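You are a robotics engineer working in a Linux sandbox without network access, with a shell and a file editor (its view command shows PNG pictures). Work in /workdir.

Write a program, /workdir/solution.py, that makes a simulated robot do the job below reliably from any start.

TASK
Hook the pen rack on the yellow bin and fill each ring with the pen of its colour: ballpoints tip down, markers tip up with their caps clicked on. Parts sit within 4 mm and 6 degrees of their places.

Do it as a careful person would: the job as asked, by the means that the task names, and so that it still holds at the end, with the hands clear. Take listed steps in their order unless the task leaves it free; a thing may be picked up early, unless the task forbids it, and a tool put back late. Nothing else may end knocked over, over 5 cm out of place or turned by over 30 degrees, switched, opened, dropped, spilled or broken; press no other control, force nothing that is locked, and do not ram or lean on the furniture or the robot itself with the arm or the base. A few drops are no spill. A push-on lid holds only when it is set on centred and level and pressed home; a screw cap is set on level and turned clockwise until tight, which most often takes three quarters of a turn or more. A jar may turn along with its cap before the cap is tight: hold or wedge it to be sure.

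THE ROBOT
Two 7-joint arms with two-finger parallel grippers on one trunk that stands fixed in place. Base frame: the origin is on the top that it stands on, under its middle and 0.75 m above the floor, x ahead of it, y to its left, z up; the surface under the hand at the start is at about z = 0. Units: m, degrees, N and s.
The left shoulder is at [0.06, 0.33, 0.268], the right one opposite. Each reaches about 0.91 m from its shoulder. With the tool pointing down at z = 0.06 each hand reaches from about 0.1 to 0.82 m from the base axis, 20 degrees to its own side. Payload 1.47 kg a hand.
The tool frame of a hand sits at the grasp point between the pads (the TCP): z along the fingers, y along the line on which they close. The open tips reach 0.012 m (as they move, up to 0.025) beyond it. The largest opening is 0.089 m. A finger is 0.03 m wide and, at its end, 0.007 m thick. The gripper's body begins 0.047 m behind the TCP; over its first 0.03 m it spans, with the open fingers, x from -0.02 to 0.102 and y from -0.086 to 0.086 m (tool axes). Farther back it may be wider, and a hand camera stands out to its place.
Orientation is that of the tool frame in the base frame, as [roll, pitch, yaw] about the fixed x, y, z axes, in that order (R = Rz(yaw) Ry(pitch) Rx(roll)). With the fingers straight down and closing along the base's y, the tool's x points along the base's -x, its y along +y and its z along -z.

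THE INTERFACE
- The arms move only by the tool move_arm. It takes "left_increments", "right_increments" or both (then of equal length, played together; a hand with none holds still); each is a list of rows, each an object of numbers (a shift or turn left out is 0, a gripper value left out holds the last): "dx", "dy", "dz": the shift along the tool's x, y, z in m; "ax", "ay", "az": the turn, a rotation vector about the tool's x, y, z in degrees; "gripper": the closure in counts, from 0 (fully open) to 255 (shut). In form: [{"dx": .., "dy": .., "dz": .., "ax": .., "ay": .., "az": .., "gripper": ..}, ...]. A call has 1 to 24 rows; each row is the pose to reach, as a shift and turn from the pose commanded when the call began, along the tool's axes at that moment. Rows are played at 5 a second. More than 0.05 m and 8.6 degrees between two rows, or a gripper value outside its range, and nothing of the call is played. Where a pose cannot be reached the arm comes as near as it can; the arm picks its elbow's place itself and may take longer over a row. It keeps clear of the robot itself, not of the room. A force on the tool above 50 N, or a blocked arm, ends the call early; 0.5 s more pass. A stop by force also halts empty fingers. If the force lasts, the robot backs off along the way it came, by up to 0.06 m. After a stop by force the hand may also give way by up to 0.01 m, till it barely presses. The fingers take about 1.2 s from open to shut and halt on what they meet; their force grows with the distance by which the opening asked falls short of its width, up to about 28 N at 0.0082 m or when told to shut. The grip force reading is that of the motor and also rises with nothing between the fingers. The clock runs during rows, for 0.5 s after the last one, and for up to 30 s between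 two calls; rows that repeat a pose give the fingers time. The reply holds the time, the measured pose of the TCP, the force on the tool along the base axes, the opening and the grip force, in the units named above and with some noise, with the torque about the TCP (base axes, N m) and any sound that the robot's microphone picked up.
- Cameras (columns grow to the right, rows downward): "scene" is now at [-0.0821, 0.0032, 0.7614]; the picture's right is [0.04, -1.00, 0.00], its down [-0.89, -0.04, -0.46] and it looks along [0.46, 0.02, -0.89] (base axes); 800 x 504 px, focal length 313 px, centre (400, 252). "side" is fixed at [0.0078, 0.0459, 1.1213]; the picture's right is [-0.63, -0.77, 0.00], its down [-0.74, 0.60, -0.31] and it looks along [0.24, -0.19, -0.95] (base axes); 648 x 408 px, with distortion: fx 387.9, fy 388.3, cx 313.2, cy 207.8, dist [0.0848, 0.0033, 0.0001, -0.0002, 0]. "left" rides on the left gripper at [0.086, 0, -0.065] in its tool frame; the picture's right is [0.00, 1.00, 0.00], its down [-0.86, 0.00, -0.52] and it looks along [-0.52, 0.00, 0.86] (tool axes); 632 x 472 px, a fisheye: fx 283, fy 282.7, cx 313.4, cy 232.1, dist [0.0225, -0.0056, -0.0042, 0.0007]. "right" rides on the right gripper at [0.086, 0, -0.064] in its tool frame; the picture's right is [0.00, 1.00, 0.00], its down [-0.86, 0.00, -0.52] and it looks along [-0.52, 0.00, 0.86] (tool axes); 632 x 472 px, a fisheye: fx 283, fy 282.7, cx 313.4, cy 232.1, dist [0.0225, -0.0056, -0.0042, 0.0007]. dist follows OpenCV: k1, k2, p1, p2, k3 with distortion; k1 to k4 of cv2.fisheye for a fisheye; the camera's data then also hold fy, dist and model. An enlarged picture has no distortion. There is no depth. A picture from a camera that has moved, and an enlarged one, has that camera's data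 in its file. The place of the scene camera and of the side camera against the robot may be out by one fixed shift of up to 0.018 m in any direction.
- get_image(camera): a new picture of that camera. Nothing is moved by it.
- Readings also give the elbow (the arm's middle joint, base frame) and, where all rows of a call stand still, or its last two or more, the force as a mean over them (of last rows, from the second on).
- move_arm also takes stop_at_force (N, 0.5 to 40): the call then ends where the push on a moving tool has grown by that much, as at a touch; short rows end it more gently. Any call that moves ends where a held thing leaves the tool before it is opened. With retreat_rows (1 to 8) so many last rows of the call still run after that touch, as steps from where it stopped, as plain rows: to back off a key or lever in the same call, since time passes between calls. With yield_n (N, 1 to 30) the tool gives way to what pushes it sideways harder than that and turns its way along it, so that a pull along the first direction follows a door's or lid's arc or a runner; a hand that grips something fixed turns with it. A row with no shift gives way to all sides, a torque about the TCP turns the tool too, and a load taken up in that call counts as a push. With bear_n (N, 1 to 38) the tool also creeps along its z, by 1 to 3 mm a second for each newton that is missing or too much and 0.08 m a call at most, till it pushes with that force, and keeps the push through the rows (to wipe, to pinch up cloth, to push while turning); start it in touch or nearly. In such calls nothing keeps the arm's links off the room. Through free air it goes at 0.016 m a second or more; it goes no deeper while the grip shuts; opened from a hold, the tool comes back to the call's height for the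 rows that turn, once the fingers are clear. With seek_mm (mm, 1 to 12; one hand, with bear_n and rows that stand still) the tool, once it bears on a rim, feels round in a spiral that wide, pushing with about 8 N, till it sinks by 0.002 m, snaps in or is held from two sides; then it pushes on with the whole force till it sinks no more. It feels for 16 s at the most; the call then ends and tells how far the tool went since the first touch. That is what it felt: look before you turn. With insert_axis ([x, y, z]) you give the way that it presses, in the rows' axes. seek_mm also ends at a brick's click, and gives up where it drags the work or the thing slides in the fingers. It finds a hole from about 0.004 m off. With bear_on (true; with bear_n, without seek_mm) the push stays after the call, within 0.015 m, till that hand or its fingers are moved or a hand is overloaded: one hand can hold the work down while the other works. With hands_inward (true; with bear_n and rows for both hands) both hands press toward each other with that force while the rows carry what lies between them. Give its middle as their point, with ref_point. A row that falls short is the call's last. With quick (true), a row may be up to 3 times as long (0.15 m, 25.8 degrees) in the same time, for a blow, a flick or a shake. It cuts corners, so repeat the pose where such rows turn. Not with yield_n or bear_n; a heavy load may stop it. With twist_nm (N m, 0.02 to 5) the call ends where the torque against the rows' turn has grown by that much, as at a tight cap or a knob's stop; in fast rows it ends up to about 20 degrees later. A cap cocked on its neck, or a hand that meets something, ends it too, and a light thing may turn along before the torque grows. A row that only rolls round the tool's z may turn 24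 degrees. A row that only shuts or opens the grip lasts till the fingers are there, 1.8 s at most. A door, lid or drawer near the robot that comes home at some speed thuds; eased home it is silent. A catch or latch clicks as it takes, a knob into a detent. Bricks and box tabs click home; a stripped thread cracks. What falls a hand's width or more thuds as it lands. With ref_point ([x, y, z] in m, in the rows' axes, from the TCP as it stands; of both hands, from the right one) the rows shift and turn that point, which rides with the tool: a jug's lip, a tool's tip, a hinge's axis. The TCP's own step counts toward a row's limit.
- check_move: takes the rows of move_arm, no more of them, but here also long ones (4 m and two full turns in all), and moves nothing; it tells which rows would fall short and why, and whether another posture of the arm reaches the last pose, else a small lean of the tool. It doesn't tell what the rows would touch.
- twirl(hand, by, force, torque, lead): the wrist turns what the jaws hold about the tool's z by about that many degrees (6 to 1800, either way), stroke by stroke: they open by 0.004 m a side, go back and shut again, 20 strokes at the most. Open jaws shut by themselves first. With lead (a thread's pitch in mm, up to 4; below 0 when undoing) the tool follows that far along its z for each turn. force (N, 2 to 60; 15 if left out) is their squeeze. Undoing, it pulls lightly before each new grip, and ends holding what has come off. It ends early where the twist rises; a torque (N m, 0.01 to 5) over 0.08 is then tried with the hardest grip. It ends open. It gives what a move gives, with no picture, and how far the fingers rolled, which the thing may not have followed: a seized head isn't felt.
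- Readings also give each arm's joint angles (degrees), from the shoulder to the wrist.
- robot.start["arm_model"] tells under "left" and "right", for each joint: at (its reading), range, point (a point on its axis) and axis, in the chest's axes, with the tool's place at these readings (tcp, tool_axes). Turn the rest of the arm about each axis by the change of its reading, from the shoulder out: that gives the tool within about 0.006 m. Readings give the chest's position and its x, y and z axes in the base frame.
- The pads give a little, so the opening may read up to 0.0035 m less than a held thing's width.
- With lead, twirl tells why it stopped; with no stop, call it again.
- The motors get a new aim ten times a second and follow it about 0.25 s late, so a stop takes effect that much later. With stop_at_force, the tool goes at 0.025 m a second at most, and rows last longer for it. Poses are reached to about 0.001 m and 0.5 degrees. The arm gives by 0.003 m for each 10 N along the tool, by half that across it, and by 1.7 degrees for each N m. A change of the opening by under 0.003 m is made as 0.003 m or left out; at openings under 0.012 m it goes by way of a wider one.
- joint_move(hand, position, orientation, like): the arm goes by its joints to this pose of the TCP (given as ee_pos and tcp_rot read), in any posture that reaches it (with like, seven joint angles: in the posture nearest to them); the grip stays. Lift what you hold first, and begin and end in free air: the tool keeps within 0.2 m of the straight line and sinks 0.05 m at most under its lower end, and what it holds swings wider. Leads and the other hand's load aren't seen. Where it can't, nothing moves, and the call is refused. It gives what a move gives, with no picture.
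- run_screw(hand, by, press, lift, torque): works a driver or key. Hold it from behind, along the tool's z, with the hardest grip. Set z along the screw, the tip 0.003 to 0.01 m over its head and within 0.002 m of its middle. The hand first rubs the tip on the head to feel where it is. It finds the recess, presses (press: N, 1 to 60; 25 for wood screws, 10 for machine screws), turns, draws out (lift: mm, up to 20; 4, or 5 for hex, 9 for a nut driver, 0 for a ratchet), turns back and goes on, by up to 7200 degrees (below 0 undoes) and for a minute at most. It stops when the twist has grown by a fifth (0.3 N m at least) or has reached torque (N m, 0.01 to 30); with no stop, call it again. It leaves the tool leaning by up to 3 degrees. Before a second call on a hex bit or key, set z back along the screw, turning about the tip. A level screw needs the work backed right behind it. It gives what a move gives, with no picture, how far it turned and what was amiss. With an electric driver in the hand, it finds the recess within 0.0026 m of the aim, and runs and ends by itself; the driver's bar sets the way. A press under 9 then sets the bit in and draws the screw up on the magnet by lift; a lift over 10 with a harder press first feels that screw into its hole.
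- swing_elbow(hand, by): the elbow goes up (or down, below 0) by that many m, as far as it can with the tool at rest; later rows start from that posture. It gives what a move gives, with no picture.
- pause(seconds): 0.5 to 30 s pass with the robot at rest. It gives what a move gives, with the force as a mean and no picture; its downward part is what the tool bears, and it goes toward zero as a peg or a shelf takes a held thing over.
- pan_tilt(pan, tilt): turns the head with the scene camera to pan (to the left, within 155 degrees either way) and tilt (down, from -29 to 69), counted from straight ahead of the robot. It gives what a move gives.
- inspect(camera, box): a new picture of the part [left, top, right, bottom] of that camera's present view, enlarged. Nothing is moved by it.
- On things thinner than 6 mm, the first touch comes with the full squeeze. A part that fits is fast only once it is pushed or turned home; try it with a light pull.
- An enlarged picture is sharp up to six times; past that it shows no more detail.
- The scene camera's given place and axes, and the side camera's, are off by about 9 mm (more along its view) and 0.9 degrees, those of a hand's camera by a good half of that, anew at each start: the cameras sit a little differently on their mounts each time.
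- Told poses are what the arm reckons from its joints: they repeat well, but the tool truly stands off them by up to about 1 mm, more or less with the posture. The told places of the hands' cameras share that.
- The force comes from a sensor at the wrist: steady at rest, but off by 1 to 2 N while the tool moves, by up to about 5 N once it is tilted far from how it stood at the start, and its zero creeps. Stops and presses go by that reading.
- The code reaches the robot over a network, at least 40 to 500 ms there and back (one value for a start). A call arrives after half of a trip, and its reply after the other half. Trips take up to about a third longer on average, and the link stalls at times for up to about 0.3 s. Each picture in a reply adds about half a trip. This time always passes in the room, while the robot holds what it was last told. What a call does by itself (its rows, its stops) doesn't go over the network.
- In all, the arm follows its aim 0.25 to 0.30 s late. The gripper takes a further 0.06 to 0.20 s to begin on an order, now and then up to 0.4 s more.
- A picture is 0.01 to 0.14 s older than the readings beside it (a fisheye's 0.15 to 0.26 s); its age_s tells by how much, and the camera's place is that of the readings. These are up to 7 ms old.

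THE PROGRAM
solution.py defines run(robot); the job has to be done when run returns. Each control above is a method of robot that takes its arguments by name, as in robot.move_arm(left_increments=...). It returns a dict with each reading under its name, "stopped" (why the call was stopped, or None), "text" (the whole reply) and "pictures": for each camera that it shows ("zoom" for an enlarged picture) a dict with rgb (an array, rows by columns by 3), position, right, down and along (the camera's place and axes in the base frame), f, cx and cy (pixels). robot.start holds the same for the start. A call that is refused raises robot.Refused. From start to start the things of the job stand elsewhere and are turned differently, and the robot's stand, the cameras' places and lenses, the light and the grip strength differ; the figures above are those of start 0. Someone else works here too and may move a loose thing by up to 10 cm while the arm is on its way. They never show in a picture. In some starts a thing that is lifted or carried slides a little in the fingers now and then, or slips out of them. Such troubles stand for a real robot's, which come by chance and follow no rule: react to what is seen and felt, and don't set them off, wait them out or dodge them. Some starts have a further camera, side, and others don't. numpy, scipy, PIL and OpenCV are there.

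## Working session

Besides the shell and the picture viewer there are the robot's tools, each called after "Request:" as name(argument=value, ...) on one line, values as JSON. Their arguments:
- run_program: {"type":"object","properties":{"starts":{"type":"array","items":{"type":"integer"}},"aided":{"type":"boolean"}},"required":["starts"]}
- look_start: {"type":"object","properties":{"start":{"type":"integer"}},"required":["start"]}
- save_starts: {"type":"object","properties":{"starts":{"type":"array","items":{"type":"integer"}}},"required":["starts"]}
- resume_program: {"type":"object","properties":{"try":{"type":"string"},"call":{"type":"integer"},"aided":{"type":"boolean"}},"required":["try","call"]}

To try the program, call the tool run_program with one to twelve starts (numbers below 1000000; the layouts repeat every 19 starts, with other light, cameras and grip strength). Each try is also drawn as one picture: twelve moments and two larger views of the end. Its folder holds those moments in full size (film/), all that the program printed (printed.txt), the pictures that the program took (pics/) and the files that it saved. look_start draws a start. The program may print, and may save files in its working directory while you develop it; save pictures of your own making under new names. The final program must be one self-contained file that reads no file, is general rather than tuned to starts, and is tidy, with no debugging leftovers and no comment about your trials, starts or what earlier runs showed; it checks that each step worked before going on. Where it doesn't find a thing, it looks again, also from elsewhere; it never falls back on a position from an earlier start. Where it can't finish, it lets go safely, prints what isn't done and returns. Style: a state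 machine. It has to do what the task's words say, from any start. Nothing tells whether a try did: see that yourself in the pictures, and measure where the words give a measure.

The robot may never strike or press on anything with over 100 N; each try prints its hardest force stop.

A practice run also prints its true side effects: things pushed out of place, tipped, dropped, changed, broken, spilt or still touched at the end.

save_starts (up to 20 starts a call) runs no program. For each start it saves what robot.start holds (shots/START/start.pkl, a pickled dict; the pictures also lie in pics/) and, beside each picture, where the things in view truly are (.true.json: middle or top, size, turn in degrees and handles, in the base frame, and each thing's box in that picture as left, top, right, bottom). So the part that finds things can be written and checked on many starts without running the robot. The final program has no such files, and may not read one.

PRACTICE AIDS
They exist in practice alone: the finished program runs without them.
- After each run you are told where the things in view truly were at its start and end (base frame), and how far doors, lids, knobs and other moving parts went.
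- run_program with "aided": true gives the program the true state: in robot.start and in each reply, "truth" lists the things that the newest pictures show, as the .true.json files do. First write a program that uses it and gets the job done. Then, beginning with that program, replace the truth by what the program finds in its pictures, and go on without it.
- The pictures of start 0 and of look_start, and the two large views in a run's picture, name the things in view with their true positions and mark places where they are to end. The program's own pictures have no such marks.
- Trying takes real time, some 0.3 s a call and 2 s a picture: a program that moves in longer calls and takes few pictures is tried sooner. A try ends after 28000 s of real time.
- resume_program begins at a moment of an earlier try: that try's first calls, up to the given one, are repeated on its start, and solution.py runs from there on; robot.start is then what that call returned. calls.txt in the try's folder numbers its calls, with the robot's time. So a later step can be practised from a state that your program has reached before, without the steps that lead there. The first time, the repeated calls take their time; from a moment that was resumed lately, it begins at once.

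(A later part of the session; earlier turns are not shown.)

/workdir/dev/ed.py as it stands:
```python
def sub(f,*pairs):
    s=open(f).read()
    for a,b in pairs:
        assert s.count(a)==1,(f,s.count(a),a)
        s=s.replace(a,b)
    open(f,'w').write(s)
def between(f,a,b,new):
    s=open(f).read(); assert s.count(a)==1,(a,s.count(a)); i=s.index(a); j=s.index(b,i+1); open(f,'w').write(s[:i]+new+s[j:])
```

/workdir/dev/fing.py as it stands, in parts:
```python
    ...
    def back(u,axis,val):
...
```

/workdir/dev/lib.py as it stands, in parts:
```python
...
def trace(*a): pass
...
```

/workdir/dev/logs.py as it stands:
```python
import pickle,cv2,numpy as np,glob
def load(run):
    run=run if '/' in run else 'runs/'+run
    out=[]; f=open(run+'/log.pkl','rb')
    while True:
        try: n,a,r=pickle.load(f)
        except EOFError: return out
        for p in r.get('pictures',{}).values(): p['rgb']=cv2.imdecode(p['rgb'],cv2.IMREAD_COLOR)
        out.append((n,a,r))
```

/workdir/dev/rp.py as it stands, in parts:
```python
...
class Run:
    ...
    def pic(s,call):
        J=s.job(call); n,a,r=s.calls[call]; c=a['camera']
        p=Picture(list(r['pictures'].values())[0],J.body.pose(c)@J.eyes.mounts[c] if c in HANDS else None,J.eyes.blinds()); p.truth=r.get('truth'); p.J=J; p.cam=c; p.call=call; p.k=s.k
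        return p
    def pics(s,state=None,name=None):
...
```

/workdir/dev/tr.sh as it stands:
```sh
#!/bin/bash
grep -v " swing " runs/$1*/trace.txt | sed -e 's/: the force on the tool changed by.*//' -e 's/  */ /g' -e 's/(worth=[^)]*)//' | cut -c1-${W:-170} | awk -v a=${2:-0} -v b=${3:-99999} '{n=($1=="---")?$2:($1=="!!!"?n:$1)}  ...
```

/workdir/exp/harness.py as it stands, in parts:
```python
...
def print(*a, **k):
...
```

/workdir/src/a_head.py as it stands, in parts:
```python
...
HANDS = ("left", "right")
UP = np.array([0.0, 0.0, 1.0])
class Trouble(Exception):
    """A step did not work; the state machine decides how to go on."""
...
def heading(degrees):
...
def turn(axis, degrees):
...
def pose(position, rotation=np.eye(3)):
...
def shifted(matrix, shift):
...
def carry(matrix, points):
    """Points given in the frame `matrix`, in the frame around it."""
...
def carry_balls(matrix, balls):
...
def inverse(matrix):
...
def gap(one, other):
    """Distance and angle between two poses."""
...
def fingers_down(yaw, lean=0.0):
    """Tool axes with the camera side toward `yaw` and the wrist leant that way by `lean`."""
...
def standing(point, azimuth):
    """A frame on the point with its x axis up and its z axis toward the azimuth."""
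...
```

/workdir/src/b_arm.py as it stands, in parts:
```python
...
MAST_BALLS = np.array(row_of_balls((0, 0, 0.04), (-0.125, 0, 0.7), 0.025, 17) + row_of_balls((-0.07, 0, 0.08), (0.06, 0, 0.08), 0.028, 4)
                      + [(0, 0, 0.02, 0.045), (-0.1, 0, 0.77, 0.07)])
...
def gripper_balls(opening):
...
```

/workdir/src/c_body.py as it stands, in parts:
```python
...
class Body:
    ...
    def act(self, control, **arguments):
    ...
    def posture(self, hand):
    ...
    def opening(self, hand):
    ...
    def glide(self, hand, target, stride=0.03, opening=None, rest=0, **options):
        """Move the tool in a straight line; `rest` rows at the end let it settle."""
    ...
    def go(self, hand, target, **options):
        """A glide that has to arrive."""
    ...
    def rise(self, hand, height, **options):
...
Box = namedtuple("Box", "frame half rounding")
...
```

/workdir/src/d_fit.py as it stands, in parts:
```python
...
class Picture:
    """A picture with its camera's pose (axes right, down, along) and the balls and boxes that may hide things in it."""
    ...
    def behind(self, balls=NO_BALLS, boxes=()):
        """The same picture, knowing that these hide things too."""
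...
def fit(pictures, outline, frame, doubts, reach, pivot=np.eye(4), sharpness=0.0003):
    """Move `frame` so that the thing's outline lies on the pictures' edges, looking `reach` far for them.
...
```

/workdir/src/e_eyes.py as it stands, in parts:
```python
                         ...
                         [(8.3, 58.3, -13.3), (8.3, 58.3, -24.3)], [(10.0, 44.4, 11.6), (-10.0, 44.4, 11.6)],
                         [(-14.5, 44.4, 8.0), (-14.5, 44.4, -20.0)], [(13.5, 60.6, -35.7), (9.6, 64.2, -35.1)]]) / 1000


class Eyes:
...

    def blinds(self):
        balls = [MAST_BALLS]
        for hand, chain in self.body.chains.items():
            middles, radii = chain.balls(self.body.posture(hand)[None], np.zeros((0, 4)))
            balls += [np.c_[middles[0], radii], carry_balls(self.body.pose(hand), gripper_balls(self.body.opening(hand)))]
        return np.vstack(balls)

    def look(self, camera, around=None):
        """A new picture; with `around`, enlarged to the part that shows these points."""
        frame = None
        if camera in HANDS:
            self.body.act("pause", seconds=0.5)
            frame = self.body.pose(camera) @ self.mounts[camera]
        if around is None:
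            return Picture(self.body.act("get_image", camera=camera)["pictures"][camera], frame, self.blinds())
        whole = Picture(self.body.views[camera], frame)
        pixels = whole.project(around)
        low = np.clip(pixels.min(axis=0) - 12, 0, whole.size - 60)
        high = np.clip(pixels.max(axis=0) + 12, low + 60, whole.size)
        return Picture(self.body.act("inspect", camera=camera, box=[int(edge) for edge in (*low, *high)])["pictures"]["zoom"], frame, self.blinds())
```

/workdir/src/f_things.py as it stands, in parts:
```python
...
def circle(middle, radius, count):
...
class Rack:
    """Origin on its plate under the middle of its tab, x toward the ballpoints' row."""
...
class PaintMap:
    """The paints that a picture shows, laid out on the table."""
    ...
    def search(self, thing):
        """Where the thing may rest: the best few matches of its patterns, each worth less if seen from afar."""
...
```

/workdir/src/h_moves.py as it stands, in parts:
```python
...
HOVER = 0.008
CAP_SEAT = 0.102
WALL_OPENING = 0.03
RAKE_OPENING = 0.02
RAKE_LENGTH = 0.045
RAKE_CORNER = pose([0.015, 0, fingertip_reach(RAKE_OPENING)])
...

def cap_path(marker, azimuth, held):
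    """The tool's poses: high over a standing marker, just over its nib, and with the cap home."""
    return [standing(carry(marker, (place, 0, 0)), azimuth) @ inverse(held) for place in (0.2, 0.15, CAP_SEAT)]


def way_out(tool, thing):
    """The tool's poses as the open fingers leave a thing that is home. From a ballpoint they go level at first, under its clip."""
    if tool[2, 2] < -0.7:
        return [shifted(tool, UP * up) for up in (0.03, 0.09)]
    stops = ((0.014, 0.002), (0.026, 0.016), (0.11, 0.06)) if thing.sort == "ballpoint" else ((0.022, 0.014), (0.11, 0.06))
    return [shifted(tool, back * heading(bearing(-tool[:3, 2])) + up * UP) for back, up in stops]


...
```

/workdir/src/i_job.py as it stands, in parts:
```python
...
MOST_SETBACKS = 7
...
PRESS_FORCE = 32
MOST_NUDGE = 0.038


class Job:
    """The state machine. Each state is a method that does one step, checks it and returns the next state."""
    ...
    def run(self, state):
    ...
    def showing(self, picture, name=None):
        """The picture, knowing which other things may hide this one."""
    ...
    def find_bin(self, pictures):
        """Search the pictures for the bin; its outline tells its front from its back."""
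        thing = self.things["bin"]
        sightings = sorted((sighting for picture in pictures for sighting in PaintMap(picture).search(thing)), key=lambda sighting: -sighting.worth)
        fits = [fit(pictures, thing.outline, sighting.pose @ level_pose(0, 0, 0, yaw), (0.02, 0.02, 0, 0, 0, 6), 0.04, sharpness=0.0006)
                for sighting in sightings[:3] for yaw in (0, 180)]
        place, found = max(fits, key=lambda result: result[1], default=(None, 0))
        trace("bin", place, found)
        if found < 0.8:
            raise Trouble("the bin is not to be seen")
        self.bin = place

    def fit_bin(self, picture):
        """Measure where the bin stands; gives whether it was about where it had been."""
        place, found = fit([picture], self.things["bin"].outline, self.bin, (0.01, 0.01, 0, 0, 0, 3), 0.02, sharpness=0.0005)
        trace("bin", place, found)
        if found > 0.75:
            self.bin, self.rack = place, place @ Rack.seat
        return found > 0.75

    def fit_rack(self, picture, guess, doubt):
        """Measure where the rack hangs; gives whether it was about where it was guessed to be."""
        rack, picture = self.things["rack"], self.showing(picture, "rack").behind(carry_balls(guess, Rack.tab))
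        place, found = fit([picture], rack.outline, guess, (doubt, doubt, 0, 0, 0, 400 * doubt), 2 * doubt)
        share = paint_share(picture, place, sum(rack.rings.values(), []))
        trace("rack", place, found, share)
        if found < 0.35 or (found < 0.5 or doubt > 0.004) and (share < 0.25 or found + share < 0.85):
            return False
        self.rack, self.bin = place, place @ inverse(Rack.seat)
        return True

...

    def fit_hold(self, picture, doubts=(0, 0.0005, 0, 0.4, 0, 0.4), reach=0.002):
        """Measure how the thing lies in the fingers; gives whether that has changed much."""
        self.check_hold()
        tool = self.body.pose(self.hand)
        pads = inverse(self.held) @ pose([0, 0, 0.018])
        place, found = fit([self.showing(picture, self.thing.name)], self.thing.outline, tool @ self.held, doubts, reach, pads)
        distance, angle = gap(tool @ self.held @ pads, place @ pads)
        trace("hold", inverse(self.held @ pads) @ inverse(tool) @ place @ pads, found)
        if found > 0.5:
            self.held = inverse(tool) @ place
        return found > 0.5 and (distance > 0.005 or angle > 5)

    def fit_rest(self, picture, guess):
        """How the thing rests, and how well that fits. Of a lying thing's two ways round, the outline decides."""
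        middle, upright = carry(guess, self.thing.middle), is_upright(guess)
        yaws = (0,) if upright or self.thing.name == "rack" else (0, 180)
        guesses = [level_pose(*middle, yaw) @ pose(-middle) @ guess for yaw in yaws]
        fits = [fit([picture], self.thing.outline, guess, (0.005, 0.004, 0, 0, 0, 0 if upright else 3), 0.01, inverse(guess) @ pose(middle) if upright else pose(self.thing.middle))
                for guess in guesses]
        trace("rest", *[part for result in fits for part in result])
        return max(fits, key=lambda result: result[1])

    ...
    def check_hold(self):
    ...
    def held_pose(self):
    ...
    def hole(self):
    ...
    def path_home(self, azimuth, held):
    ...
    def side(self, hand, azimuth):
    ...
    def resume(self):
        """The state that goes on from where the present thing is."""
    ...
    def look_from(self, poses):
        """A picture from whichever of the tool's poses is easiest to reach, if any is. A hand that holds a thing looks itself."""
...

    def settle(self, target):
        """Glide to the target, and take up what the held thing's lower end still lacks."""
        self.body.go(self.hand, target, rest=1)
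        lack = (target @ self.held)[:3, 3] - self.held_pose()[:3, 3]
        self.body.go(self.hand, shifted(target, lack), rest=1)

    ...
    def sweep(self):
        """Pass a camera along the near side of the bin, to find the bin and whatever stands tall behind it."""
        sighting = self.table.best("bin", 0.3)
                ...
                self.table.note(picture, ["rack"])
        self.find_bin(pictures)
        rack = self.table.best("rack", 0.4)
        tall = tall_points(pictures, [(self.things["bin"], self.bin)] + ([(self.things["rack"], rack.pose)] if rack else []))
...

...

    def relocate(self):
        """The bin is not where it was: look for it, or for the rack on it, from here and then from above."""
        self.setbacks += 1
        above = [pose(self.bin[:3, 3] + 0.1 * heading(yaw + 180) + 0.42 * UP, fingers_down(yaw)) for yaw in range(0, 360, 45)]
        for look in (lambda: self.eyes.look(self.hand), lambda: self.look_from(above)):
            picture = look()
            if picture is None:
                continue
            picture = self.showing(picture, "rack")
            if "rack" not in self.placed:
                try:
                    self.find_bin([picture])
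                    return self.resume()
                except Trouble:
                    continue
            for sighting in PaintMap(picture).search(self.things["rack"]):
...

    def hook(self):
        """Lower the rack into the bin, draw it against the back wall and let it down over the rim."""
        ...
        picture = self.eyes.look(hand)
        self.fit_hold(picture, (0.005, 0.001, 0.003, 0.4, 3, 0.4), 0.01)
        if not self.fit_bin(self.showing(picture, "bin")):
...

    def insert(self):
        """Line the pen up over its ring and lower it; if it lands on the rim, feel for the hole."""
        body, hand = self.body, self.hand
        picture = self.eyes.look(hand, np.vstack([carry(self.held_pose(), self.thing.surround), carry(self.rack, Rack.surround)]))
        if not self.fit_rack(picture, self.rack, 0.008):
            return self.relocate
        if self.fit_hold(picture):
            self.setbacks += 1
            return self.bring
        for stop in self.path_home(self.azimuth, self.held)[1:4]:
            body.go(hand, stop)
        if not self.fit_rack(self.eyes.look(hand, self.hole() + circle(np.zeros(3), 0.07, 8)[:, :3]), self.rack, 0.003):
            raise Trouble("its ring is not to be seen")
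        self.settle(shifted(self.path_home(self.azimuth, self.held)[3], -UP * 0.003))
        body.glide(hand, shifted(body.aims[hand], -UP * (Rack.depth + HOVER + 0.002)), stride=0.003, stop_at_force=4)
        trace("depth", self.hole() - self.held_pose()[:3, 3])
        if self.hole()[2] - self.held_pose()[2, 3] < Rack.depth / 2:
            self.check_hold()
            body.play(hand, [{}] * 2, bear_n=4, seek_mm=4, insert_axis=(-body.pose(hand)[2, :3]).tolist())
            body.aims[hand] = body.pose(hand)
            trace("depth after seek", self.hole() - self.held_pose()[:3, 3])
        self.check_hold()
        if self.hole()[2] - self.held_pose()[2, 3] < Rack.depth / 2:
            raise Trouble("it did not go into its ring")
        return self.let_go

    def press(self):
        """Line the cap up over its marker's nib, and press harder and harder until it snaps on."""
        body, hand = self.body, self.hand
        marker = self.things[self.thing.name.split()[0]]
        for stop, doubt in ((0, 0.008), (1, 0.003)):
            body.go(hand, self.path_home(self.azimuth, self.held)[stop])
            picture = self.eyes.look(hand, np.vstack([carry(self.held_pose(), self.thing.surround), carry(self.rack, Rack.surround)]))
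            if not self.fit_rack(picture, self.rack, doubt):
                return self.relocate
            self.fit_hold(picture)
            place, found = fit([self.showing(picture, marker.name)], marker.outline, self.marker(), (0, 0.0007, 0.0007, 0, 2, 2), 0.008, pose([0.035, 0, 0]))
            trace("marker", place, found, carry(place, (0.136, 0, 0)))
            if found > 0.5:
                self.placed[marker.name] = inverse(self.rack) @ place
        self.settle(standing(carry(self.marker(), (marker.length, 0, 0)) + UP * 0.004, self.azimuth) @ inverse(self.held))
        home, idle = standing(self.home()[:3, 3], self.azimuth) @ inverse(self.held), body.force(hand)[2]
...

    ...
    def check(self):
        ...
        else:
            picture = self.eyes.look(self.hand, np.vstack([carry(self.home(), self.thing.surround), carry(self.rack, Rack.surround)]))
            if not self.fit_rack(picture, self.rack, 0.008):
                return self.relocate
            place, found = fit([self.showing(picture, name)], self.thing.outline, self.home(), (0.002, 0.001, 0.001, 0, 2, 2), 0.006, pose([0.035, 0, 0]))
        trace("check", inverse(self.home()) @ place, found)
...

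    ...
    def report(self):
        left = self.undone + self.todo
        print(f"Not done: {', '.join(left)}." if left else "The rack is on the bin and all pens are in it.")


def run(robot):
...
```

View /workdir/dev/m.png

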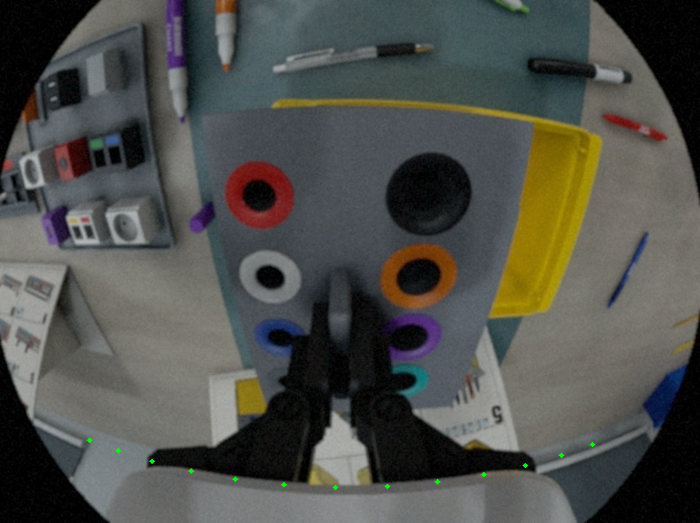

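```bash
cd /workdir; cat > /tmp/e4.py <<'EOF'
import sys; sys.path.insert(0,'dev')
from ed import *
between('src/e_eyes.py','    def blinds(self):','    def look(self','''    def picture(self, data, frame):
        """A picture that knows which parts of it the robot hides."""
        balls = [MAST_BALLS]
        for hand, chain in self.body.chains.items():
            middles, radii = chain.balls(self.body.posture(hand)[None], np.zeros((0, 4)))
            balls += [np.c_[middles[0], radii], carry_balls(self.body.pose(hand), gripper_balls(self.body.opening(hand)))]
        palms = [Box(self.body.pose(hand) @ PALM.frame, PALM.half, 0) for hand in HANDS]
        return Picture(data, frame, np.vstack(balls)).behind(boxes=palms)

''')
sub('src/e_eyes.py',
('''Picture(self.body.act("get_image", camera=camera)["pictures"][camera], frame, self.blinds())''','''self.picture(self.body.act("get_image", camera=camera)["pictures"][camera], frame)'''),
('''Picture(self.body.act("inspect", camera=camera, box=[int(edge) for edge in (*low, *high)])["pictures"]["zoom"], frame, self.blinds())''',
 '''self.picture(self.body.act("inspect", camera=camera, box=[int(edge) for edge in (*low, *high)])["pictures"]["zoom"], frame)'''),
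(''']]) / 1000
''',''']]) / 1000
PALM = Box(pose([0.004, 0, -0.07]), np.array([0.0237, 0.043, 0.023]), 0)
'''))
sub('dev/rp.py',("p=Picture(list(r['pictures'].values())[0],J.body.pose(c)@J.eyes.mounts[c] if c in HANDS else None,J.eyes.blinds())","p=J.eyes.picture(list(r['pictures'].values())[0],J.body.pose(c)@J.eyes.mounts[c] if c in HANDS else None)"))
between('src/i_job.py','    def fit_hold(self','    def fit_rest(self','''    def fit_hold(self, picture):
        """Measure how the thing lies in the fingers, allowing for a larger slide only where that fits better.
        Gives whether the hold has changed much."""
        self.check_hold()
        picture, guess = self.showing(picture, self.thing.name), self.held_pose()
        pads = inverse(self.held) @ pose([0, 0, 0.018])
        fits = [fit([picture], self.thing.outline, guess, (slide, 0.0005, slide, 0.4, 1200 * slide, 0.4), 3 * slide, pads) for slide in SLIDES]
        place, found = fits[np.argmax([found - 0.05 * rank for rank, (_, found) in enumerate(fits)])]
        trace("hold", inverse(guess @ pads) @ place @ pads, [found for _, found in fits])
        if found < 0.5:
            return False
        self.held = inverse(self.body.pose(self.hand)) @ place
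        return np.any(np.greater(gap(guess @ pads, place @ pads), (0.005, 5)))

''')
sub('src/i_job.py',("MOST_NUDGE = 0.038\n","MOST_NUDGE = 0.038\nSLIDES = (0.001, 0.0025, 0.006)\n"),
("self.fit_hold(picture, (0.005, 0.001, 0.003, 0.4, 3, 0.4), 0.01)","self.fit_hold(picture)"))
EOF
python3 /tmp/e4.py
cat > dev/hold2.py <<'EOF'
"""replay fit_rack/fit_hold on the pictures of hook, insert and press"""
import sys; sys.path.insert(0,'dev')
from rp import *
import lib
G=Job.run.__globals__
for name in sys.argv[2:]:
    R=Run(name); last=None
    for c in R.pics(sys.argv[1]):
        p=R.pic(c); J=p.J; out=[]; G['trace']=lambda *a: out.append(a)
        if last and last[0]==(J.state,J.thing.name) and c-last[2]<7: J.held,J.rack=last[1]; second=True
        else: second=False
        try:
            ok=J.state=='hook' or J.fit_rack(p,J.rack,0.003 if second else 0.008); r0=last and last[1][1]
            J.fit_hold(p)
        except Trouble as e: print(c,e); continue
        h=out[-1]; line=f"{R.name[1:3]+R.name[9:]} {c} {J.thing.name:6} {'2nd' if second else '1st'} {np.round(h[1][:3,3]*1000,1)} {np.round(Rotation.from_matrix(h[1][:3,:3]).as_rotvec(degrees=True),1)} {np.round(h[2],2)}"
        if J.state!='hook': line+=f" rack {ok} {out[0][2]:.2f} {out[0][3]:.2f}"+(f" {np.round((out[0][1]-r0)[:2,3]*1000,1)}" if second else '')
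        print(line.replace('  ',' ').replace('  ',' ')); last=((J.state,J.thing.name),(J.held,J.rack),c)
EOF
export OMP_NUM_THREADS=1; (timeout 500 python3 -W ignore dev/hold2.py "hook press" 027_start7 027_start8 030_start4 > /tmp/a.txt &  timeout 500 python3 -W ignore dev/hold2.py insert 027_start8 030_start4 030_start9 > /tmp/b.txt; wait); cat /tmp/a.txt /tmp/b.txt
```

```text
277 30 rack 1st [0.2 1. 3.3] [-0. -0.1 -0.2] [0.88 0.88 0.88]
277 203 orange cap 1st [-0.5 0.1 0.8] [ 0.3 0. -0. ] [0.8 0.77 0.77] rack True 0.86 1.00
277 206 orange cap 2nd [-0.5 -0.1 0.4] [ 0. 0.3 -0. ] [0.84 0.82 0.82] rack True 0.87 0.95 [0.1 0.2]
277 229 purple cap 1st [0. 0.2 0.6] [-0.1 -0.5 0. ] [0.78 0.78 0.78] rack True 0.88 0.96
277 232 purple cap 2nd [-0.3 -0.1 0.2] [-0.2 0.2 0. ] [0.8 0.78 0.78] rack True 0.91 1.00 [0.4 0.1]
278 42 rack 1st [-1. -1.2 0.8] [ 0.1 0.2 -0.2] [0.97 0.97 0.97]
278 208 orange cap 1st [-2. -0.1 1.9] [0.1 2.3 0. ] [0.7 0.76 0.68] rack True 0.89 0.95
278 211 orange cap 2nd [ 0. -0. -0.] [-0.2 -0. -0. ] [0.74 0.74 0.76] rack True 0.88 1.00 [-0.2 0.3]
278 234 purple cap 1st [-0.8 0.1 0.5] [ 0. -0.2 -0. ] [0.78 0.78 0.78] rack True 0.91 1.00
278 237 purple cap 2nd [-0.2 -0. 0.1] [-0.1 0.3 0. ] [0.76 0.76 0.76] rack True 0.90 1.00 [-0.2 0.3]
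304 30 rack 1st [ 0.7 -1.2 1.1] [ 0.1 -0.1 -0. ] [0.87 0.88 0.88]
304 253 orange cap 1st [ 0.6 -0.1 0.6] [-0.1 -0.8 -0. ] [0.83 0.85 0.83] rack True 0.84 0.90
304 256 orange cap 2nd [ 0.3 -0. -0.3] [-0.1 -0.4 -0. ] [0.8 0.83 0.83] rack True 0.85 0.89 [-0.2 0.2]
304 323 purple cap 1st [-0.6 0.3 0.9] [-0. 0.3 -0.2] [0.55 0.59 0.61] rack True 0.66 0.97
304 334 purple cap 1st [-0.4 0.3 0.6] [-0. 0. -0.1] [0.82 0.78 0.7 ] rack False 0.33 0.17
304 337 purple cap 2nd [-0.4 -0. 0.6] [-0. -0.4 -0.1] [0.65 0.65 0.64] rack True 0.70 0.82 [0.6 1.3]
278 78 black 1st [-3.2 -0.1 0.8] [-0. 0.4 -0. ] [0.86 0.87 0.87] rack True 0.80 0.68
278 83 black 2nd [ 0.9 -0.2 -2.9] [ 0. 6.2 -0.1] [0.69 0.75 0.75] rack True 0.80 0.80 [-0.1 0.9]
278 117 teal 1st [-0.1 -0. 2.7] [ 0. 0.4 -0.1] [0.78 0.79 0.78] rack True 0.73 0.70
278 122 teal 2nd [-0.7 -0.1 0.7] [-0. -0.2 -0. ] [0.73 0.76 0.41] rack True 0.92 0.80 [-1. 1.]
278 149 orange 1st [-0.2 -0.1 1.1] [ 0.1 0.2 -0.1] [0.78 0.78 0.77] rack True 0.76 0.71
278 154 orange 2nd [-0.6 0. -0.1] [ 0. 0.3 -0.1] [0.73 0.74 0.58] rack True 0.90 0.77 [0.6 0.9]
278 179 purple 1st [1.3 0. 1.6] [-0. 3.5 -0.2] [0.74 0.76 0.76] rack True 0.69 0.76
278 184 purple 2nd [-0.5 -0.1 0.3] [0.1 0.1 0.1] [0.66 0.65 0.55] rack True 0.87 0.83 [0.1 0.9]
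278 262 red 1st [-1. -0.1 -0.1] [0.1 0.5 0.2] [0.7 0.69 0.69] rack True 0.79 0.91
278 267 red 2nd [-0. 0. 0.2] [0. 0. 0.1] [0.59 0.57 0.59] rack True 0.90 0.99 [ 0. -1.2]
278 365 blue 1st [-1.1 -0.1 0.5] [ 0.1 -0.7 0.2] [0.7 0.7 0.69] rack True 0.66 0.80
278 370 blue 2nd [-0.3 -0. 0.3] [ 0. -0.1 -0.1] [0.65 0.64 0.63] rack True 0.76 1.00 [-0.2 -0.7]
278 416 clear 1st [-0.7 -0. 0.5] [ 0.1 -0.1 0. ] [0.81 0.77 0.77] rack True 0.75 1.00
278 421 clear 2nd [ 1.4 -0. 0.3] [ 0. -0.7 -0. ] [0.76 0.72 0.56] rack True 0.84 1.00 [-0.1 -0. ]
304 57 black 1st [-1.7 0. 1.5] [0. 0.1 0.1] [0.82 0.83 0.82] rack True 0.86 0.87
304 62 black 2nd [ 1.1 0.2 -1.2] [-0. 0.8 -0.1] [0.65 0.64 0.49] rack True 0.68 0.80 [ 0.6 -0.8]
304 92 teal 1st [-0.3 0.1 -0.2] [ 0.1 -0.5 0.2] [0.72 0.72 0.54] rack False 0.37 0.07
304 103 teal 1st [-0.1 0.1 0.2] [-0. 0.7 0. ] [0.8 0.79 0.8 ] rack True 0.87 0.84
304 108 teal 2nd [ 0.2 -0. -0.2] [ 0. 0.1 -0.1] [0.66 0.66 0.55] rack True 0.94 0.97 [0.9 0.4]
304 133 orange 1st [ 1.2 0.1 -0.7] [-0. 0.2 -0.4] [0.69 0.68 0.68] rack True 0.70 0.62
304 138 orange 2nd [-0.7 0. 0.5] [ 0. -0. -0.1] [0.68 0.69 0.61] rack True 0.92 0.70 [0.7 0.6]
304 226 purple 1st [-1.2 0.2 0.8] [-0. 0.5 -0.1] [0.81 0.81 0.82] rack True 0.82 1.00
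304 231 purple 2nd [-0.5 0.1 0.6] [-0.1 -0.1 -0.2] [0.69 0.71 0.65] rack True 0.79 0.96 [-0.1 0.8]
304 363 red 1st [ 0.1 0. -0.1] [-0. -0.1 0. ] [0.73 0.72 0.72] rack True 0.77 0.96
304 368 red 2nd [2. 0. 0.9] [-0. -1.2 -0.3] [0.66 0.64 0.57] rack True 0.80 0.75 [0.2 0.4]
304 394 white 1st [ 1.7 0.1 -0.6] [-0. 0.1 -0. ] [0.82 0.82 0.81] rack True 0.76 1.00
304 399 white 2nd [-0. 0. -0.6] [-0.1 0.5 -0.2] [0.84 0.85 0.71] rack True 0.77 1.00 [-0.1 0.3]
304 425 blue 1st [-0.3 0.1 -0.6] [ 0. 0.4 -0. ] [0.73 0.71 0.71] rack True 0.72 0.92
304 430 blue 2nd [-0.9 -0.1 -0.9] [ 0. -0.5 0. ] [0.64 0.63 0.64] rack True 0.74 0.83 [-0.2 0.5]
304 456 clear 1st [0.2 0.2 0.7] [-0. -0.7 -0. ] [0.75 0.75 0.76] rack True 0.67 0.82
304 461 clear 2nd [ 0.4 -0.1 0.2] [-0. -0.4 -0.1] [0.67 0.65 0.59] rack True 0.79 1.00 [ 0.1 -0.2]
309 58 black 1st [-1.4 -0. 1.6] [ 0.1 -0.1 0.2] [0.74 0.73 0.73] rack True 0.98 1.00
309 63 black 2nd [-0.1 0. -0.1] [0. 0.4 0.1] [0.57 0.48 0.46] rack False 0.36 0.00 [ 4.9 -5.7]
309 67 black 2nd [-0.1 0.1 0.3] [-0.1 -0.5 -0.3] [0.75 0.74 0.74] rack True 0.93 1.00 [-0.4 -0. ]
309 72 black 2nd [-0.4 0.2 -0. ] [0.1 0.5 0.3] [0.59 0.53 0.52] rack True 0.78 1.00 [0.2 0.7]
309 128 teal 1st [-0.1 0.1 0.7] [ 0. 0.1 -0.2] [0.75 0.76 0.74] rack True 0.84 0.93
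309 133 teal 2nd [-0.4 -0. 0.3] [ 0. -0.1 0. ] [0.57 0.54 0.53] rack True 0.91 0.97 [0.1 0.3]
309 158 orange 1st [2.2 0.1 0.1] [-0. -0.1 -0.2] [0.82 0.82 0.82] rack True 0.77 1.00
309 163 orange 2nd [-0.9 0. 0.6] [-0. -0. -0.1] [0.73 0.75 0.74] rack True 0.92 1.00 [0. 0.3]
309 188 purple 1st [2.2 0.1 0.6] [-0. -0.3 -0.2] [0.78 0.78 0.78] rack True 0.81 0.99
309 193 purple 2nd [-0.4 -0.1 0.2] [0. 0.1 0. ] [0.63 0.6 0.63] rack True 0.84 0.95 [ 0.4 -0.1]
309 394 white 1st [ 1. 0.1 -0.9] [-0. -1. 0.1] [0.77 0.76 0.77] rack False 0.12 0.00
309 402 white 1st [ 1.1 0.1 -1. ] [ 0. -1. 0.1] [0.78 0.77 0.64] rack False 0.18 0.00
309 411 white 1st [ 1.1 0. -1. ] [ 0. -1.1 0.2] [0.78 0.76 0.68] rack False 0.14 0.00
309 420 white 1st [ 1.2 0.1 -1. ] [ 0. -1.2 0.2] [0.76 0.77 0.63] rack False 0.15 0.00
309 472 blue 1st [ 0.5 -0. -0.3] [ 0. -1.3 -0.2] [0.62 0.62 0.59] rack False 0.15 0.00
309 482 blue 1st [ 0.6 -0. -0.4] [-0. -1.3 -0.2] [0.6 0.61 0.61] rack False 0.12 0.00
309 492 blue 1st [ 0.8 -0. -0.4] [-0. -1.2 -0.2] [0.64 0.64 0.58] rack False 0.13 0.00
309 680 clear 1st [0.8 0.1 1.3] [ 0. -1.1 0.3] [0.55 0.56 0.55] rack False 0.13 0.00
309 689 clear 1st [1. 0.2 1.1] [-0. -1. 0.3] [0.71 0.71 0.71] rack False 0.12 0.00
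309 698 clear 1st [1. 0.2 1.3] [ 0. -1. 0.4] [0.52 0.53 0.53] rack False 0.12 0.00
```

```bash
cd /workdir; cat > /tmp/e5.py <<'EOF'
import sys; sys.path.insert(0,'dev')
from ed import *
sub('src/i_job.py',("        if found < 0.35 or (found < 0.5 or doubt > 0.004) and (share < 0.25 or found + share < 0.85):","        if found < 0.35 or share < 0.25 or found + share < 0.85:"))
between('src/h_moves.py','def cap_path(','def way_out(','''def cap_path(marker, azimuth, held):
    """The tool's poses: looking at a standing marker, high over it, just over its nib, and with the cap home."""
    high, low, home = (standing(carry(marker, (place, 0, 0)), azimuth) @ inverse(held) for place in (0.2, 0.15, CAP_SEAT))
    return [shifted(high, high[:3, 2] * [-0.1, -0.1, 0]), high, low, home]


''')
between('src/i_job.py','    def insert(self):','        self.settle(standing(carry(self.marker()','''    def insert(self):
        """Line the pen up over its ring and lower it to the bottom; where it catches, try again a little aside."""
        body, hand = self.body, self.hand
        picture = self.look_at_rack(self.held_pose())
        if not self.fit_rack(picture, self.rack, 0.008):
            return self.relocate
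        if self.fit_hold(picture):
            self.setbacks += 1
            return self.bring
        for stop in self.path_home(self.azimuth, self.held)[1:4]:
            body.go(hand, stop)
        self.fit_rack(self.eyes.look(hand, self.hole() + circle(np.zeros(3), 0.07, 8)[:, :3]), self.rack, 0.003)
        self.settle(shifted(self.path_home(self.azimuth, self.held)[3], -UP * 0.003))
        lined_up = body.aims[hand]
        for probe in PROBES:
            aim = shifted(lined_up, turn("z", self.azimuth) @ [*probe, 0])
            if any(probe):
                body.rise(hand, 0.004)
                body.go(hand, shifted(aim, UP * (body.aims[hand] - aim)[2, 3]), rest=1)
            touched = body.glide(hand, shifted(aim, -UP * (Rack.depth + HOVER + 0.003)), stride=0.003, stop_at_force=4)["stopped"]
            self.check_hold()
            depth = self.hole()[2] - self.held_pose()[2, 3]
            trace("depth", probe, self.hole() - self.held_pose()[:3, 3])
            if not touched or depth < -0.01:
                break
            if depth > 0.7 * Rack.depth:
                return self.let_go
        raise Trouble("it did not go into its ring")

    def press(self):
        """Line the cap up over its marker's nib, and press harder and harder until it snaps on."""
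        body, hand = self.body, self.hand
        picture = self.look_at_rack(self.held_pose())
        if not self.fit_rack(picture, self.rack, 0.008):
            return self.relocate
        self.fit_hold(picture)
        self.fit_marker(picture)
        for stop in self.path_home(self.azimuth, self.held)[1:3]:
            body.go(hand, stop)
        picture = self.look_at_rack(self.held_pose())
        rack_seen = self.fit_rack(picture, self.rack, 0.003)
        self.fit_hold(picture)
        if not self.fit_marker(picture) and not rack_seen:
            raise Trouble("its marker is not to be seen")
''')
sub('src/i_job.py',("self.settle(standing(carry(self.marker(), (marker.length, 0, 0)) + UP * 0.004, self.azimuth)","self.settle(standing(carry(self.marker(), (NIB_END, 0, 0)) + UP * 0.004, self.azimuth)"),
('''    def fit_rest(self''','''    def fit_marker(self, picture):
        """Measure how the marker that the cap belongs on stands in its ring; gives whether it was seen."""
        marker = self.things[self.thing.name.split()[0]]
        place, found = fit([self.showing(picture, marker.name)], marker.outline, self.marker(), (0, 0.0007, 0.0007, 0, 2, 2), 0.008, IN_RING)
        trace("marker", place, found, carry(place, (0.136, 0, 0)))
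        if found > 0.5:
            self.placed[marker.name] = inverse(self.rack) @ place
        return found > 0.5

    def fit_rest(self'''),
('''    def settle(self''','''    def look_at_rack(self, place):
        """An enlarged picture of the rack, and of the present thing at this place."""
        return self.eyes.look(self.hand, np.vstack([carry(place, self.thing.surround), carry(self.rack, Rack.surround)]))

    def settle(self'''),
("picture = self.eyes.look(self.hand, np.vstack([carry(self.home(), self.thing.surround), carry(self.rack, Rack.surround)]))","picture = self.look_at_rack(self.home())"),
("0.006, pose([0.035, 0, 0]))","0.006, IN_RING)"),
("SLIDES = (0.001, 0.0025, 0.006)\n","SLIDES = (0.001, 0.0025, 0.006)\nPROBES = 0.0013 * np.array([(0, 0), (1, 0), (-1, 0), (0, -1), (0, 1), (2, 0), (-2, 0)])\n"))
sub('src/h_moves.py',("CAP_SEAT = 0.102\n","CAP_SEAT = 0.102\nNIB_END = 0.136\nIN_RING = pose([0.035, 0, 0])\n"))
between('src/i_job.py','    def relocate(self):','    def hook(self):','''    def relocate(self):
        """The bin is not where it was: look for it, or for the rack on it, from here and then from above on either side."""
        self.setbacks += 1
        if self.find_home(self.eyes.look(self.hand)):
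            return self.resume()
        for aside in (0, 0.12, -0.12):
            above = self.bin[:3, 3] + aside * self.bin[:3, 0] + 0.42 * UP
            picture = self.look_from([pose(above + 0.1 * heading(yaw + 180), fingers_down(yaw)) for yaw in range(0, 360, 45)])
            if picture and self.find_home(picture):
                return self.resume()
        self.undone.append("rack")
        self.setbacks = max(self.setbacks, MOST_SETBACKS)
        raise Trouble("the bin is not to be seen")

''')
sub('src/i_job.py',('''    def fit_bin(self''','''    def find_home(self, picture):
        """Search a picture for the bin, or for the rack once that is on it; gives whether it is there."""
        picture = self.showing(picture, "rack")
        if "rack" not in self.placed:
            return self.find_bin([picture])
        return any(sighting.pose[2, 3] > 0.1 and self.fit_rack(picture, sighting.pose, 0.008) for sighting in PaintMap(picture).search(self.things["rack"]))

    def fit_bin(self'''),
('''        if found < 0.8:
            raise Trouble("the bin is not to be seen")
        self.bin = place
''','''        if found > 0.8:
            self.bin = place
        return found > 0.8
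'''),
('''its outline tells its front from its back."""''','''its outline tells its front from its back. Gives whether it is there."""'''),
('''        self.find_bin(pictures)
''','''        if not self.find_bin(pictures):
            raise Trouble("the bin is not to be seen")
'''),
("left = self.undone + self.todo","left = dict.fromkeys(self.undone + self.todo)"))
EOF
python3 /tmp/e5.py; python3 dev/build.py
```

```text
(no output)
```

Request:
run_program(starts=[9,8], aided=true)

```text
start 9: the program ran to its end; ended at 939 s after 588 calls; force stops 0; side effects: none; picture: runs/032_start9/film.png
truly, at the start (base frame, m): pen rack middle [0.435, 0.176, 0.038], turned -91.0 degrees; permanent marker middle [0.239, 0.145, 0.009], turned 10.0 degrees; chart marker middle [0.206, -0.205, 0.008], turned 179.0 degrees; chart marker middle [0.249, -0.256, 0.008], turned -179.0 degrees; chart marker middle [0.18, 0.34, 0.009], turned -100.0 degrees; ballpoint pen middle [0.282, 0.244, 0.005], turned -178.0 degrees; ballpoint pen middle [0.178, -0.006, 0.005], turned 165.0 degrees; ballpoint pen middle [0.494, 0.332, 0.005], turned -96.0 degrees; ballpoint pen middle [0.261, -0.089, 0.005], turned 10.0 degrees; marker cap middle [0.5, 0.026, 0.021], turned 41.0 degrees; marker cap middle [0.41, -0.241, 0.021], turned -41.0 degrees; parts bin middle [0.381, -0.036, 0.055], turned -89.0 degrees; mains module middle [0.41, -0.33, 0.023], turned -90.0 degrees; marker cap middle [0.248, 0.092, 0.01], turned 10.0 degrees; jack carrier middle [0.33, -0.33, 0.023], turned -90.0 degrees; blue pen button middle [0.424, 0.339, 0.005], slid to -0.0 (shut 0.0, open 0.005)
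truly, at the end (base frame, m): pen rack middle [0.38, 0.033, 0.106], turned -89.0 degrees; permanent marker middle [0.327, 0.052, 0.14], turned -149.0 degrees; chart marker middle [0.362, 0.053, 0.14], turned -118.0 degrees; chart marker middle [0.396, 0.053, 0.14], turned -88.0 degrees; chart marker middle [0.432, 0.054, 0.14], turned -104.0 degrees; ballpoint pen middle [0.33, -0.007, 0.137], turned 121.0 degrees; ballpoint pen middle [0.364, -0.007, 0.137], turned 104.0 degrees; ballpoint pen middle [0.399, -0.009, 0.137], turned 116.0 degrees; ballpoint pen middle [0.436, -0.006, 0.137], turned 146.0 degrees; marker cap middle [0.362, 0.053, 0.194], turned 27.0 degrees; marker cap middle [0.396, 0.053, 0.194], turned -28.0 degrees
truly, parts that move: blue pen button slides from 0 (shut) to 5 (open) mm: -0 at the start, -0 to -0 on the way, -0 at the end; cable box lid turns from 0 (shut) to 105 (open) degrees: -0 at the start, -0 to -0 on the way, -0 at the end; red pen button slides from 0 (shut) to 5 (open) mm: -0 at the start, -0 to -0 on the way, -0 at the end; clear pen button slides from 0 (shut) to 5 (open) mm: -0 at the start, -0 to -0 on the way, -0 at the end; white pen button slides from 0 (shut) to 5 (open) mm: -0 at the start, -0 to -0 on the way, -0 at the end
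The rack is on the bin and all pens are in it.
sim 938 s, real 1482 s, calls 588

start 8: the program ran to its end; ended at 764 s after 511 calls; force stops 0; side effects: none; picture: runs/032_start8/film.png
truly, at the start (base frame, m): pen rack middle [0.45, 0.544, 0.038], turned -97.0 degrees; permanent marker middle [0.239, 0.505, 0.009], turned 26.0 degrees; chart marker middle [0.203, 0.175, 0.008], turned 175.0 degrees; chart marker middle [0.277, 0.101, 0.008], turned 129.0 degrees; chart marker middle [0.133, 0.635, 0.009], turned -113.0 degrees; ballpoint pen middle [0.277, 0.667, 0.005], turned 164.0 degrees; ballpoint pen middle [0.191, 0.301, 0.005], turned 165.0 degrees; ballpoint pen middle [0.404, 0.672, 0.005], turned -112.0 degrees; ballpoint pen middle [0.267, 0.337, 0.005], turned 5.0 degrees; marker cap middle [0.311, 0.152, 0.021], turned -150.0 degrees; marker cap middle [0.4, 0.12, 0.021], turned -176.0 degrees; mains module middle [0.41, 0.02, 0.023], turned -90.0 degrees; jack carrier middle [0.33, 0.02, 0.023], turned -90.0 degrees; jack carrier middle [0.41, -0.05, 0.023], turned -90.0 degrees; fuse module middle [0.33, -0.05, 0.023], turned -90.0 degrees; blank module middle [0.25, 0.02, 0.023], turned -90.0 degrees
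truly, at the end (base frame, m): pen rack middle [0.418, 0.383, 0.106], turned -91.0 degrees; permanent marker middle [0.365, 0.405, 0.14], turned 0.0 degrees; chart marker middle [0.4, 0.404, 0.14], turned -60.0 degrees; chart marker middle [0.435, 0.403, 0.14], turned -90.0 degrees; chart marker middle [0.471, 0.403, 0.14], turned -45.0 degrees; ballpoint pen middle [0.368, 0.341, 0.137], turned 104.0 degrees; ballpoint pen middle [0.403, 0.341, 0.137], turned 104.0 degrees; ballpoint pen middle [0.435, 0.346, 0.137], turned 89.0 degrees; ballpoint pen middle [0.472, 0.342, 0.137], turned 118.0 degrees; marker cap middle [0.4, 0.404, 0.194], turned -51.0 degrees; marker cap middle [0.435, 0.403, 0.194], turned -83.0 degrees
truly, parts that move: blue pen button slides from 0 (shut) to 5 (open) mm: -0 at the start, -0 to -0 on the way, -0 at the end; white pen button slides from 0 (shut) to 5 (open) mm: -0 at the start, -0 to -0 on the way, -0 at the end; cable box lid turns from 0 (shut) to 105 (open) degrees: -0 at the start, -0 to -0 on the way, -0 at the end; clear pen button slides from 0 (shut) to 5 (open) mm: -0 at the start, -0 to -0 on the way, -0 at the end; red pen button slides from 0 (shut) to 5 (open) mm: -0 at the start, -0 to -0 on the way, -0 at the end
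The rack is on the bin and all pens are in it.
sim 764 s, real 1260 s, calls 511
```

```bash
cd /workdir; cat > dev/sum.sh <<'EOF'
#!/bin/bash
# states per thing, with the unusual lines
for r in "$@"; do echo "== $r"; awk '
$1=="---"{ if($5=="choose"){printf "\n"} else if($5=="find"&&last=="choose"){printf "%s %s[%s]:", $6,($7=="cap"?"cap":""),$2} else if($5!~/^(grasp|lift|let_go|check|bring|approach)$/){printf " %s", $5}; last=$5 }
$1=="!!!"&&$2!="sim"{ $1=""; printf " <<%s>>", $0 }
$2=="depth"{ printf " d=%s", $NF }
$2=="route"&&$3<0.02{ printf " NARROW" }
$2=="refused"{ printf " REFUSED" }
$2=="landed"{ printf " landed" }
$2=="look"{ printf " look" }
END{printf "\n"}' runs/$r/trace.txt; done
EOF
chmod +x dev/sum.sh; dev/sum.sh 032_start9 032_start8; python3 dev/ev.py 032_start9 032_start8
```

```text
== 032_start9
 survey sweep look
rack [30]: examine hook
black [55]: examine insert d=0.0437]
teal [85]: examine set_down find examine insert d=0.0425]
orange [148]: examine insert d=0.0421]
purple [182]: examine REFUSED insert d=0.0422]
orange cap[219]: examine press
purple cap[247]: examine press
red [276]: examine insert d=0.0408]
white [318]: examine insert d=0.0408]
blue [354]: examine set_down find examine insert d=0.0412]
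clear [421]: examine find find examine find examine find look find find look find examine find examine find examine find examine find examine find examine find examine find look find find examine drag find examine insert d=0.0415]
 finish report << The rack is on the bin and all pens are in it.>>
== 032_start8
 survey sweep look
rack [27]: examine hook
black [52]: examine find examine find look find examine find put_off
teal [67]: examine insert d=]
orange [99]: examine insert d=0.0424]
purple [131]: examine insert d=0.0421]
black [164]: look find nudge find examine find examine find look find examine set_down find examine insert d=0.0011] d=0.0009] d=0.0006] d=]
orange cap[248]: examine press
purple cap[278]: examine press
red [307]: examine insert d=0.0141] d=0.0388]
white [343]: put_off
blue [343]: look find examine insert d=0.0157] d=0.0406]
clear [383]: put_off
white [383]: examine set_down find examine insert d=0.0371]
clear [441]: nudge find examine insert d=0.0177] d=0.0414]
 finish report << The rack is on the bin and all pens are in it.>>
== 032_start9
bin 0 start ([0.381, -0.036, 0.055], -89.0, 0)
{'blue': 3.1, 'red': 0.0, 'clear': 2.9, 'white': 0.0}
== 032_start8
bin 10 joint_move ([0.381, 0.314, 0.055], -89.0, 0)
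bin 174 move_arm ([0.381, 0.318, 0.055], -90.0, 0)
bin 175 move_arm ([0.343, 0.318, 0.055], -90.0, 0)
bin 458 move_arm ([0.418, 0.318, 0.055], -90.0, 0)
{'blue': 4.4, 'white': 5.4, 'clear': 2.4, 'red': 5.7}
```

```bash
cd /workdir; W=190 dev/tr.sh 032_start9 421 545 | grep -v -e route -e " find "
```

```text
 421 rack <[380.4 22.8 114. ] rv[ 0. 0. -89.4] yaw-89.4> 0.8367 0.9906
 421 check <[ 0.5 -1.1 -1.4] rv[ 0. -2.3 1.5] yaw1.5> 0.7500
--- 421 t=658 real=1056 choose blue right
--- 421 t=658 real=1056 approach clear right
 421 sighting <[252.3 -21.6 5.2] rv[ 0. 0. -80.] yaw-80.0> 0.9773 (np.float64(12.934827425148011), 'left', 'rake')
--- 433 t=681 real=1085 examine clear left
 437 rest <[251. -26.6 5.2] rv[ 0. 0. -79.3] yaw-79.3> 0.5525 <[ 275.9 -163.7 5.2] rv[ 0. 0. 100.2] yaw100.2> 0.5297
 437 match [0.9053]
--- 437 t=684 real=1094 approach clear left
 437 sighting <[ 42.9 -263.6 5.2] rv[0. 0. 4.] yaw4.0> 0.6913 []
--- 437 t=684 real=1095 approach clear left
 437 sighting <[485.3 57.3 5.2] rv[ 0. 0. 20.] yaw20.0> 0.6644 (np.float64(13.514644693959756), 'left', 'rake')
--- 443 t=709 real=1126 examine clear left
--- 445 t=710 real=1129 approach clear left
 445 sighting <[ 548.3 -179.9 5.2] rv[ 0. 0. 168.] yaw168.0> 0.6577 (np.float64(13.28231258199473), 'right', 'relay')
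--- 455 t=732 real=1157 examine clear right
 457 look at [ 0.45 -0.15 0. ]
--- 461 t=739 real=1172 approach clear right
 461 sighting <[553.9 103.3 5.2] rv[ 0. 0. -44.] yaw-44.0> 0.6496 []
 461 look at [ 0.3 -0.05 0. ]
--- 464 t=743 real=1179 approach clear right
 464 sighting <[556. -83.9 5.2] rv[ 0. 0. 100.] yaw100.0> 0.6186 (np.float64(3.2333654645301175), 'right', 9)
--- 467 t=750 real=1187 examine clear right
 471 rest <[557.2 -61.5 5.2] rv[ 0. 0. 99.4] yaw99.4> 0.2329 <[535.4 65.3 5.2] rv[ 0. 0. -81.3] yaw-81.3> 0.2100
 471 match [0.6277]
--- 471 t=753 real=1196 approach clear right
 471 sighting <[ 309.6 -280.1 5.2] rv[ -0. -0. -160.] yaw-160.0> 0.6055 (np.float64(13.69478311177108), 'right', 'relay')
--- 481 t=772 real=1218 examine clear right
--- 483 t=773 real=1222 approach clear right
 483 sighting <[557.6 -55. 5.2] rv[ -0. -0. -100.] yaw-100.0> 0.6045 (np.float64(1.7305072959444634), 'right', 16)
--- 487 t=782 real=1229 examine clear right
 491 rest <[557.2 -47.5 5.2] rv[ -0. -0. -100.6] yaw-100.6> 0.1689 <[ 552.9 -186.6 5.2] rv[ 0. 0. 89.8] yaw89.8> 0.5479
 491 match [0.6377]
--- 491 t=785 real=1236 approach clear right
 491 sighting <[ 284.6 -533.6 5.2] rv[0. 0. 8.] yaw8.0> 0.6456 (np.float64(2.211426905400979), 'right', 0)
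--- 493 t=791 real=1243 examine clear right
--- 495 t=792 real=1246 approach clear right
 495 sighting <[ 333.1 -536.5 5.2] rv[ -0. -0. -100.] yaw-100.0> 0.6271 (np.float64(2.506613661094395), 'right', 0)
--- 497 t=798 real=1252 examine clear right
--- 499 t=799 real=1256 approach clear right
 499 sighting <[ 221.8 -561.7 5.2] rv[ -0. -0. -96.] yaw-96.0> 0.7579 (np.float64(14.004063855416808), 'right', 'relay')
--- 502 t=807 real=1265 examine clear right
--- 504 t=808 real=1269 approach clear right
 504 sighting <[ 254. -572.6 5.2] rv[ 0. 0. -84.] yaw-84.0> 0.8000 (np.float64(13.349740047307023), 'right', 'relay')
--- 506 t=812 real=1275 examine clear right
 510 rest <[ 255.7 -562.8 5.2] rv[ 0. 0. -89.8] yaw-89.8> 0.3333 <[ 255.6 -708.7 5.2] rv[ 0. 0. 89.6] yaw89.6> 0.3973
 510 match [0.7641]
 510 look at [ 0.25 -0.65 0. ]
--- 514 t=820 real=1290 approach clear right
 514 sighting <[ 135.7 -282.2 5.2] rv[ -0. -0. -116.] yaw-116.0> 0.5690 []
--- 514 t=820 real=1291 approach clear right
 514 sighting <[247.1 -28. 5.2] rv[ 0. 0. -80.] yaw-80.0> 0.9394 (np.float64(12.914568655684587), 'left', 'rake')
--- 523 t=838 real=1309 examine clear left
 527 rest <[251.7 -26.3 5.2] rv[ 0. 0. -79.9] yaw-79.9> 0.6301 <[ 275.6 -163.7 5.2] rv[ 0. 0. 100.3] yaw100.3> 0.5342
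 527 match [0.8895]
 527 grip (kind=rake opening=0.0200 cost=0.0000) <[69.5 14.1 24.1] rv[-115.8 115.8 21.5] yaw-90.0>
--- 527 t=842 real=1317 grasp clear left
 530 stopped stopped in row 6 (left hand)
 530 touch 0.0005
--- 531 t=849 real=1325 drag clear left
--- 533 t=854 real=1332 approach clear left
 533 sighting <[212.4 -33.8 5.7] rv[ 0. 0. -79.9] yaw-79.9> 1.0000 (np.float64(2.4818054862655208), 'right', 9)
```

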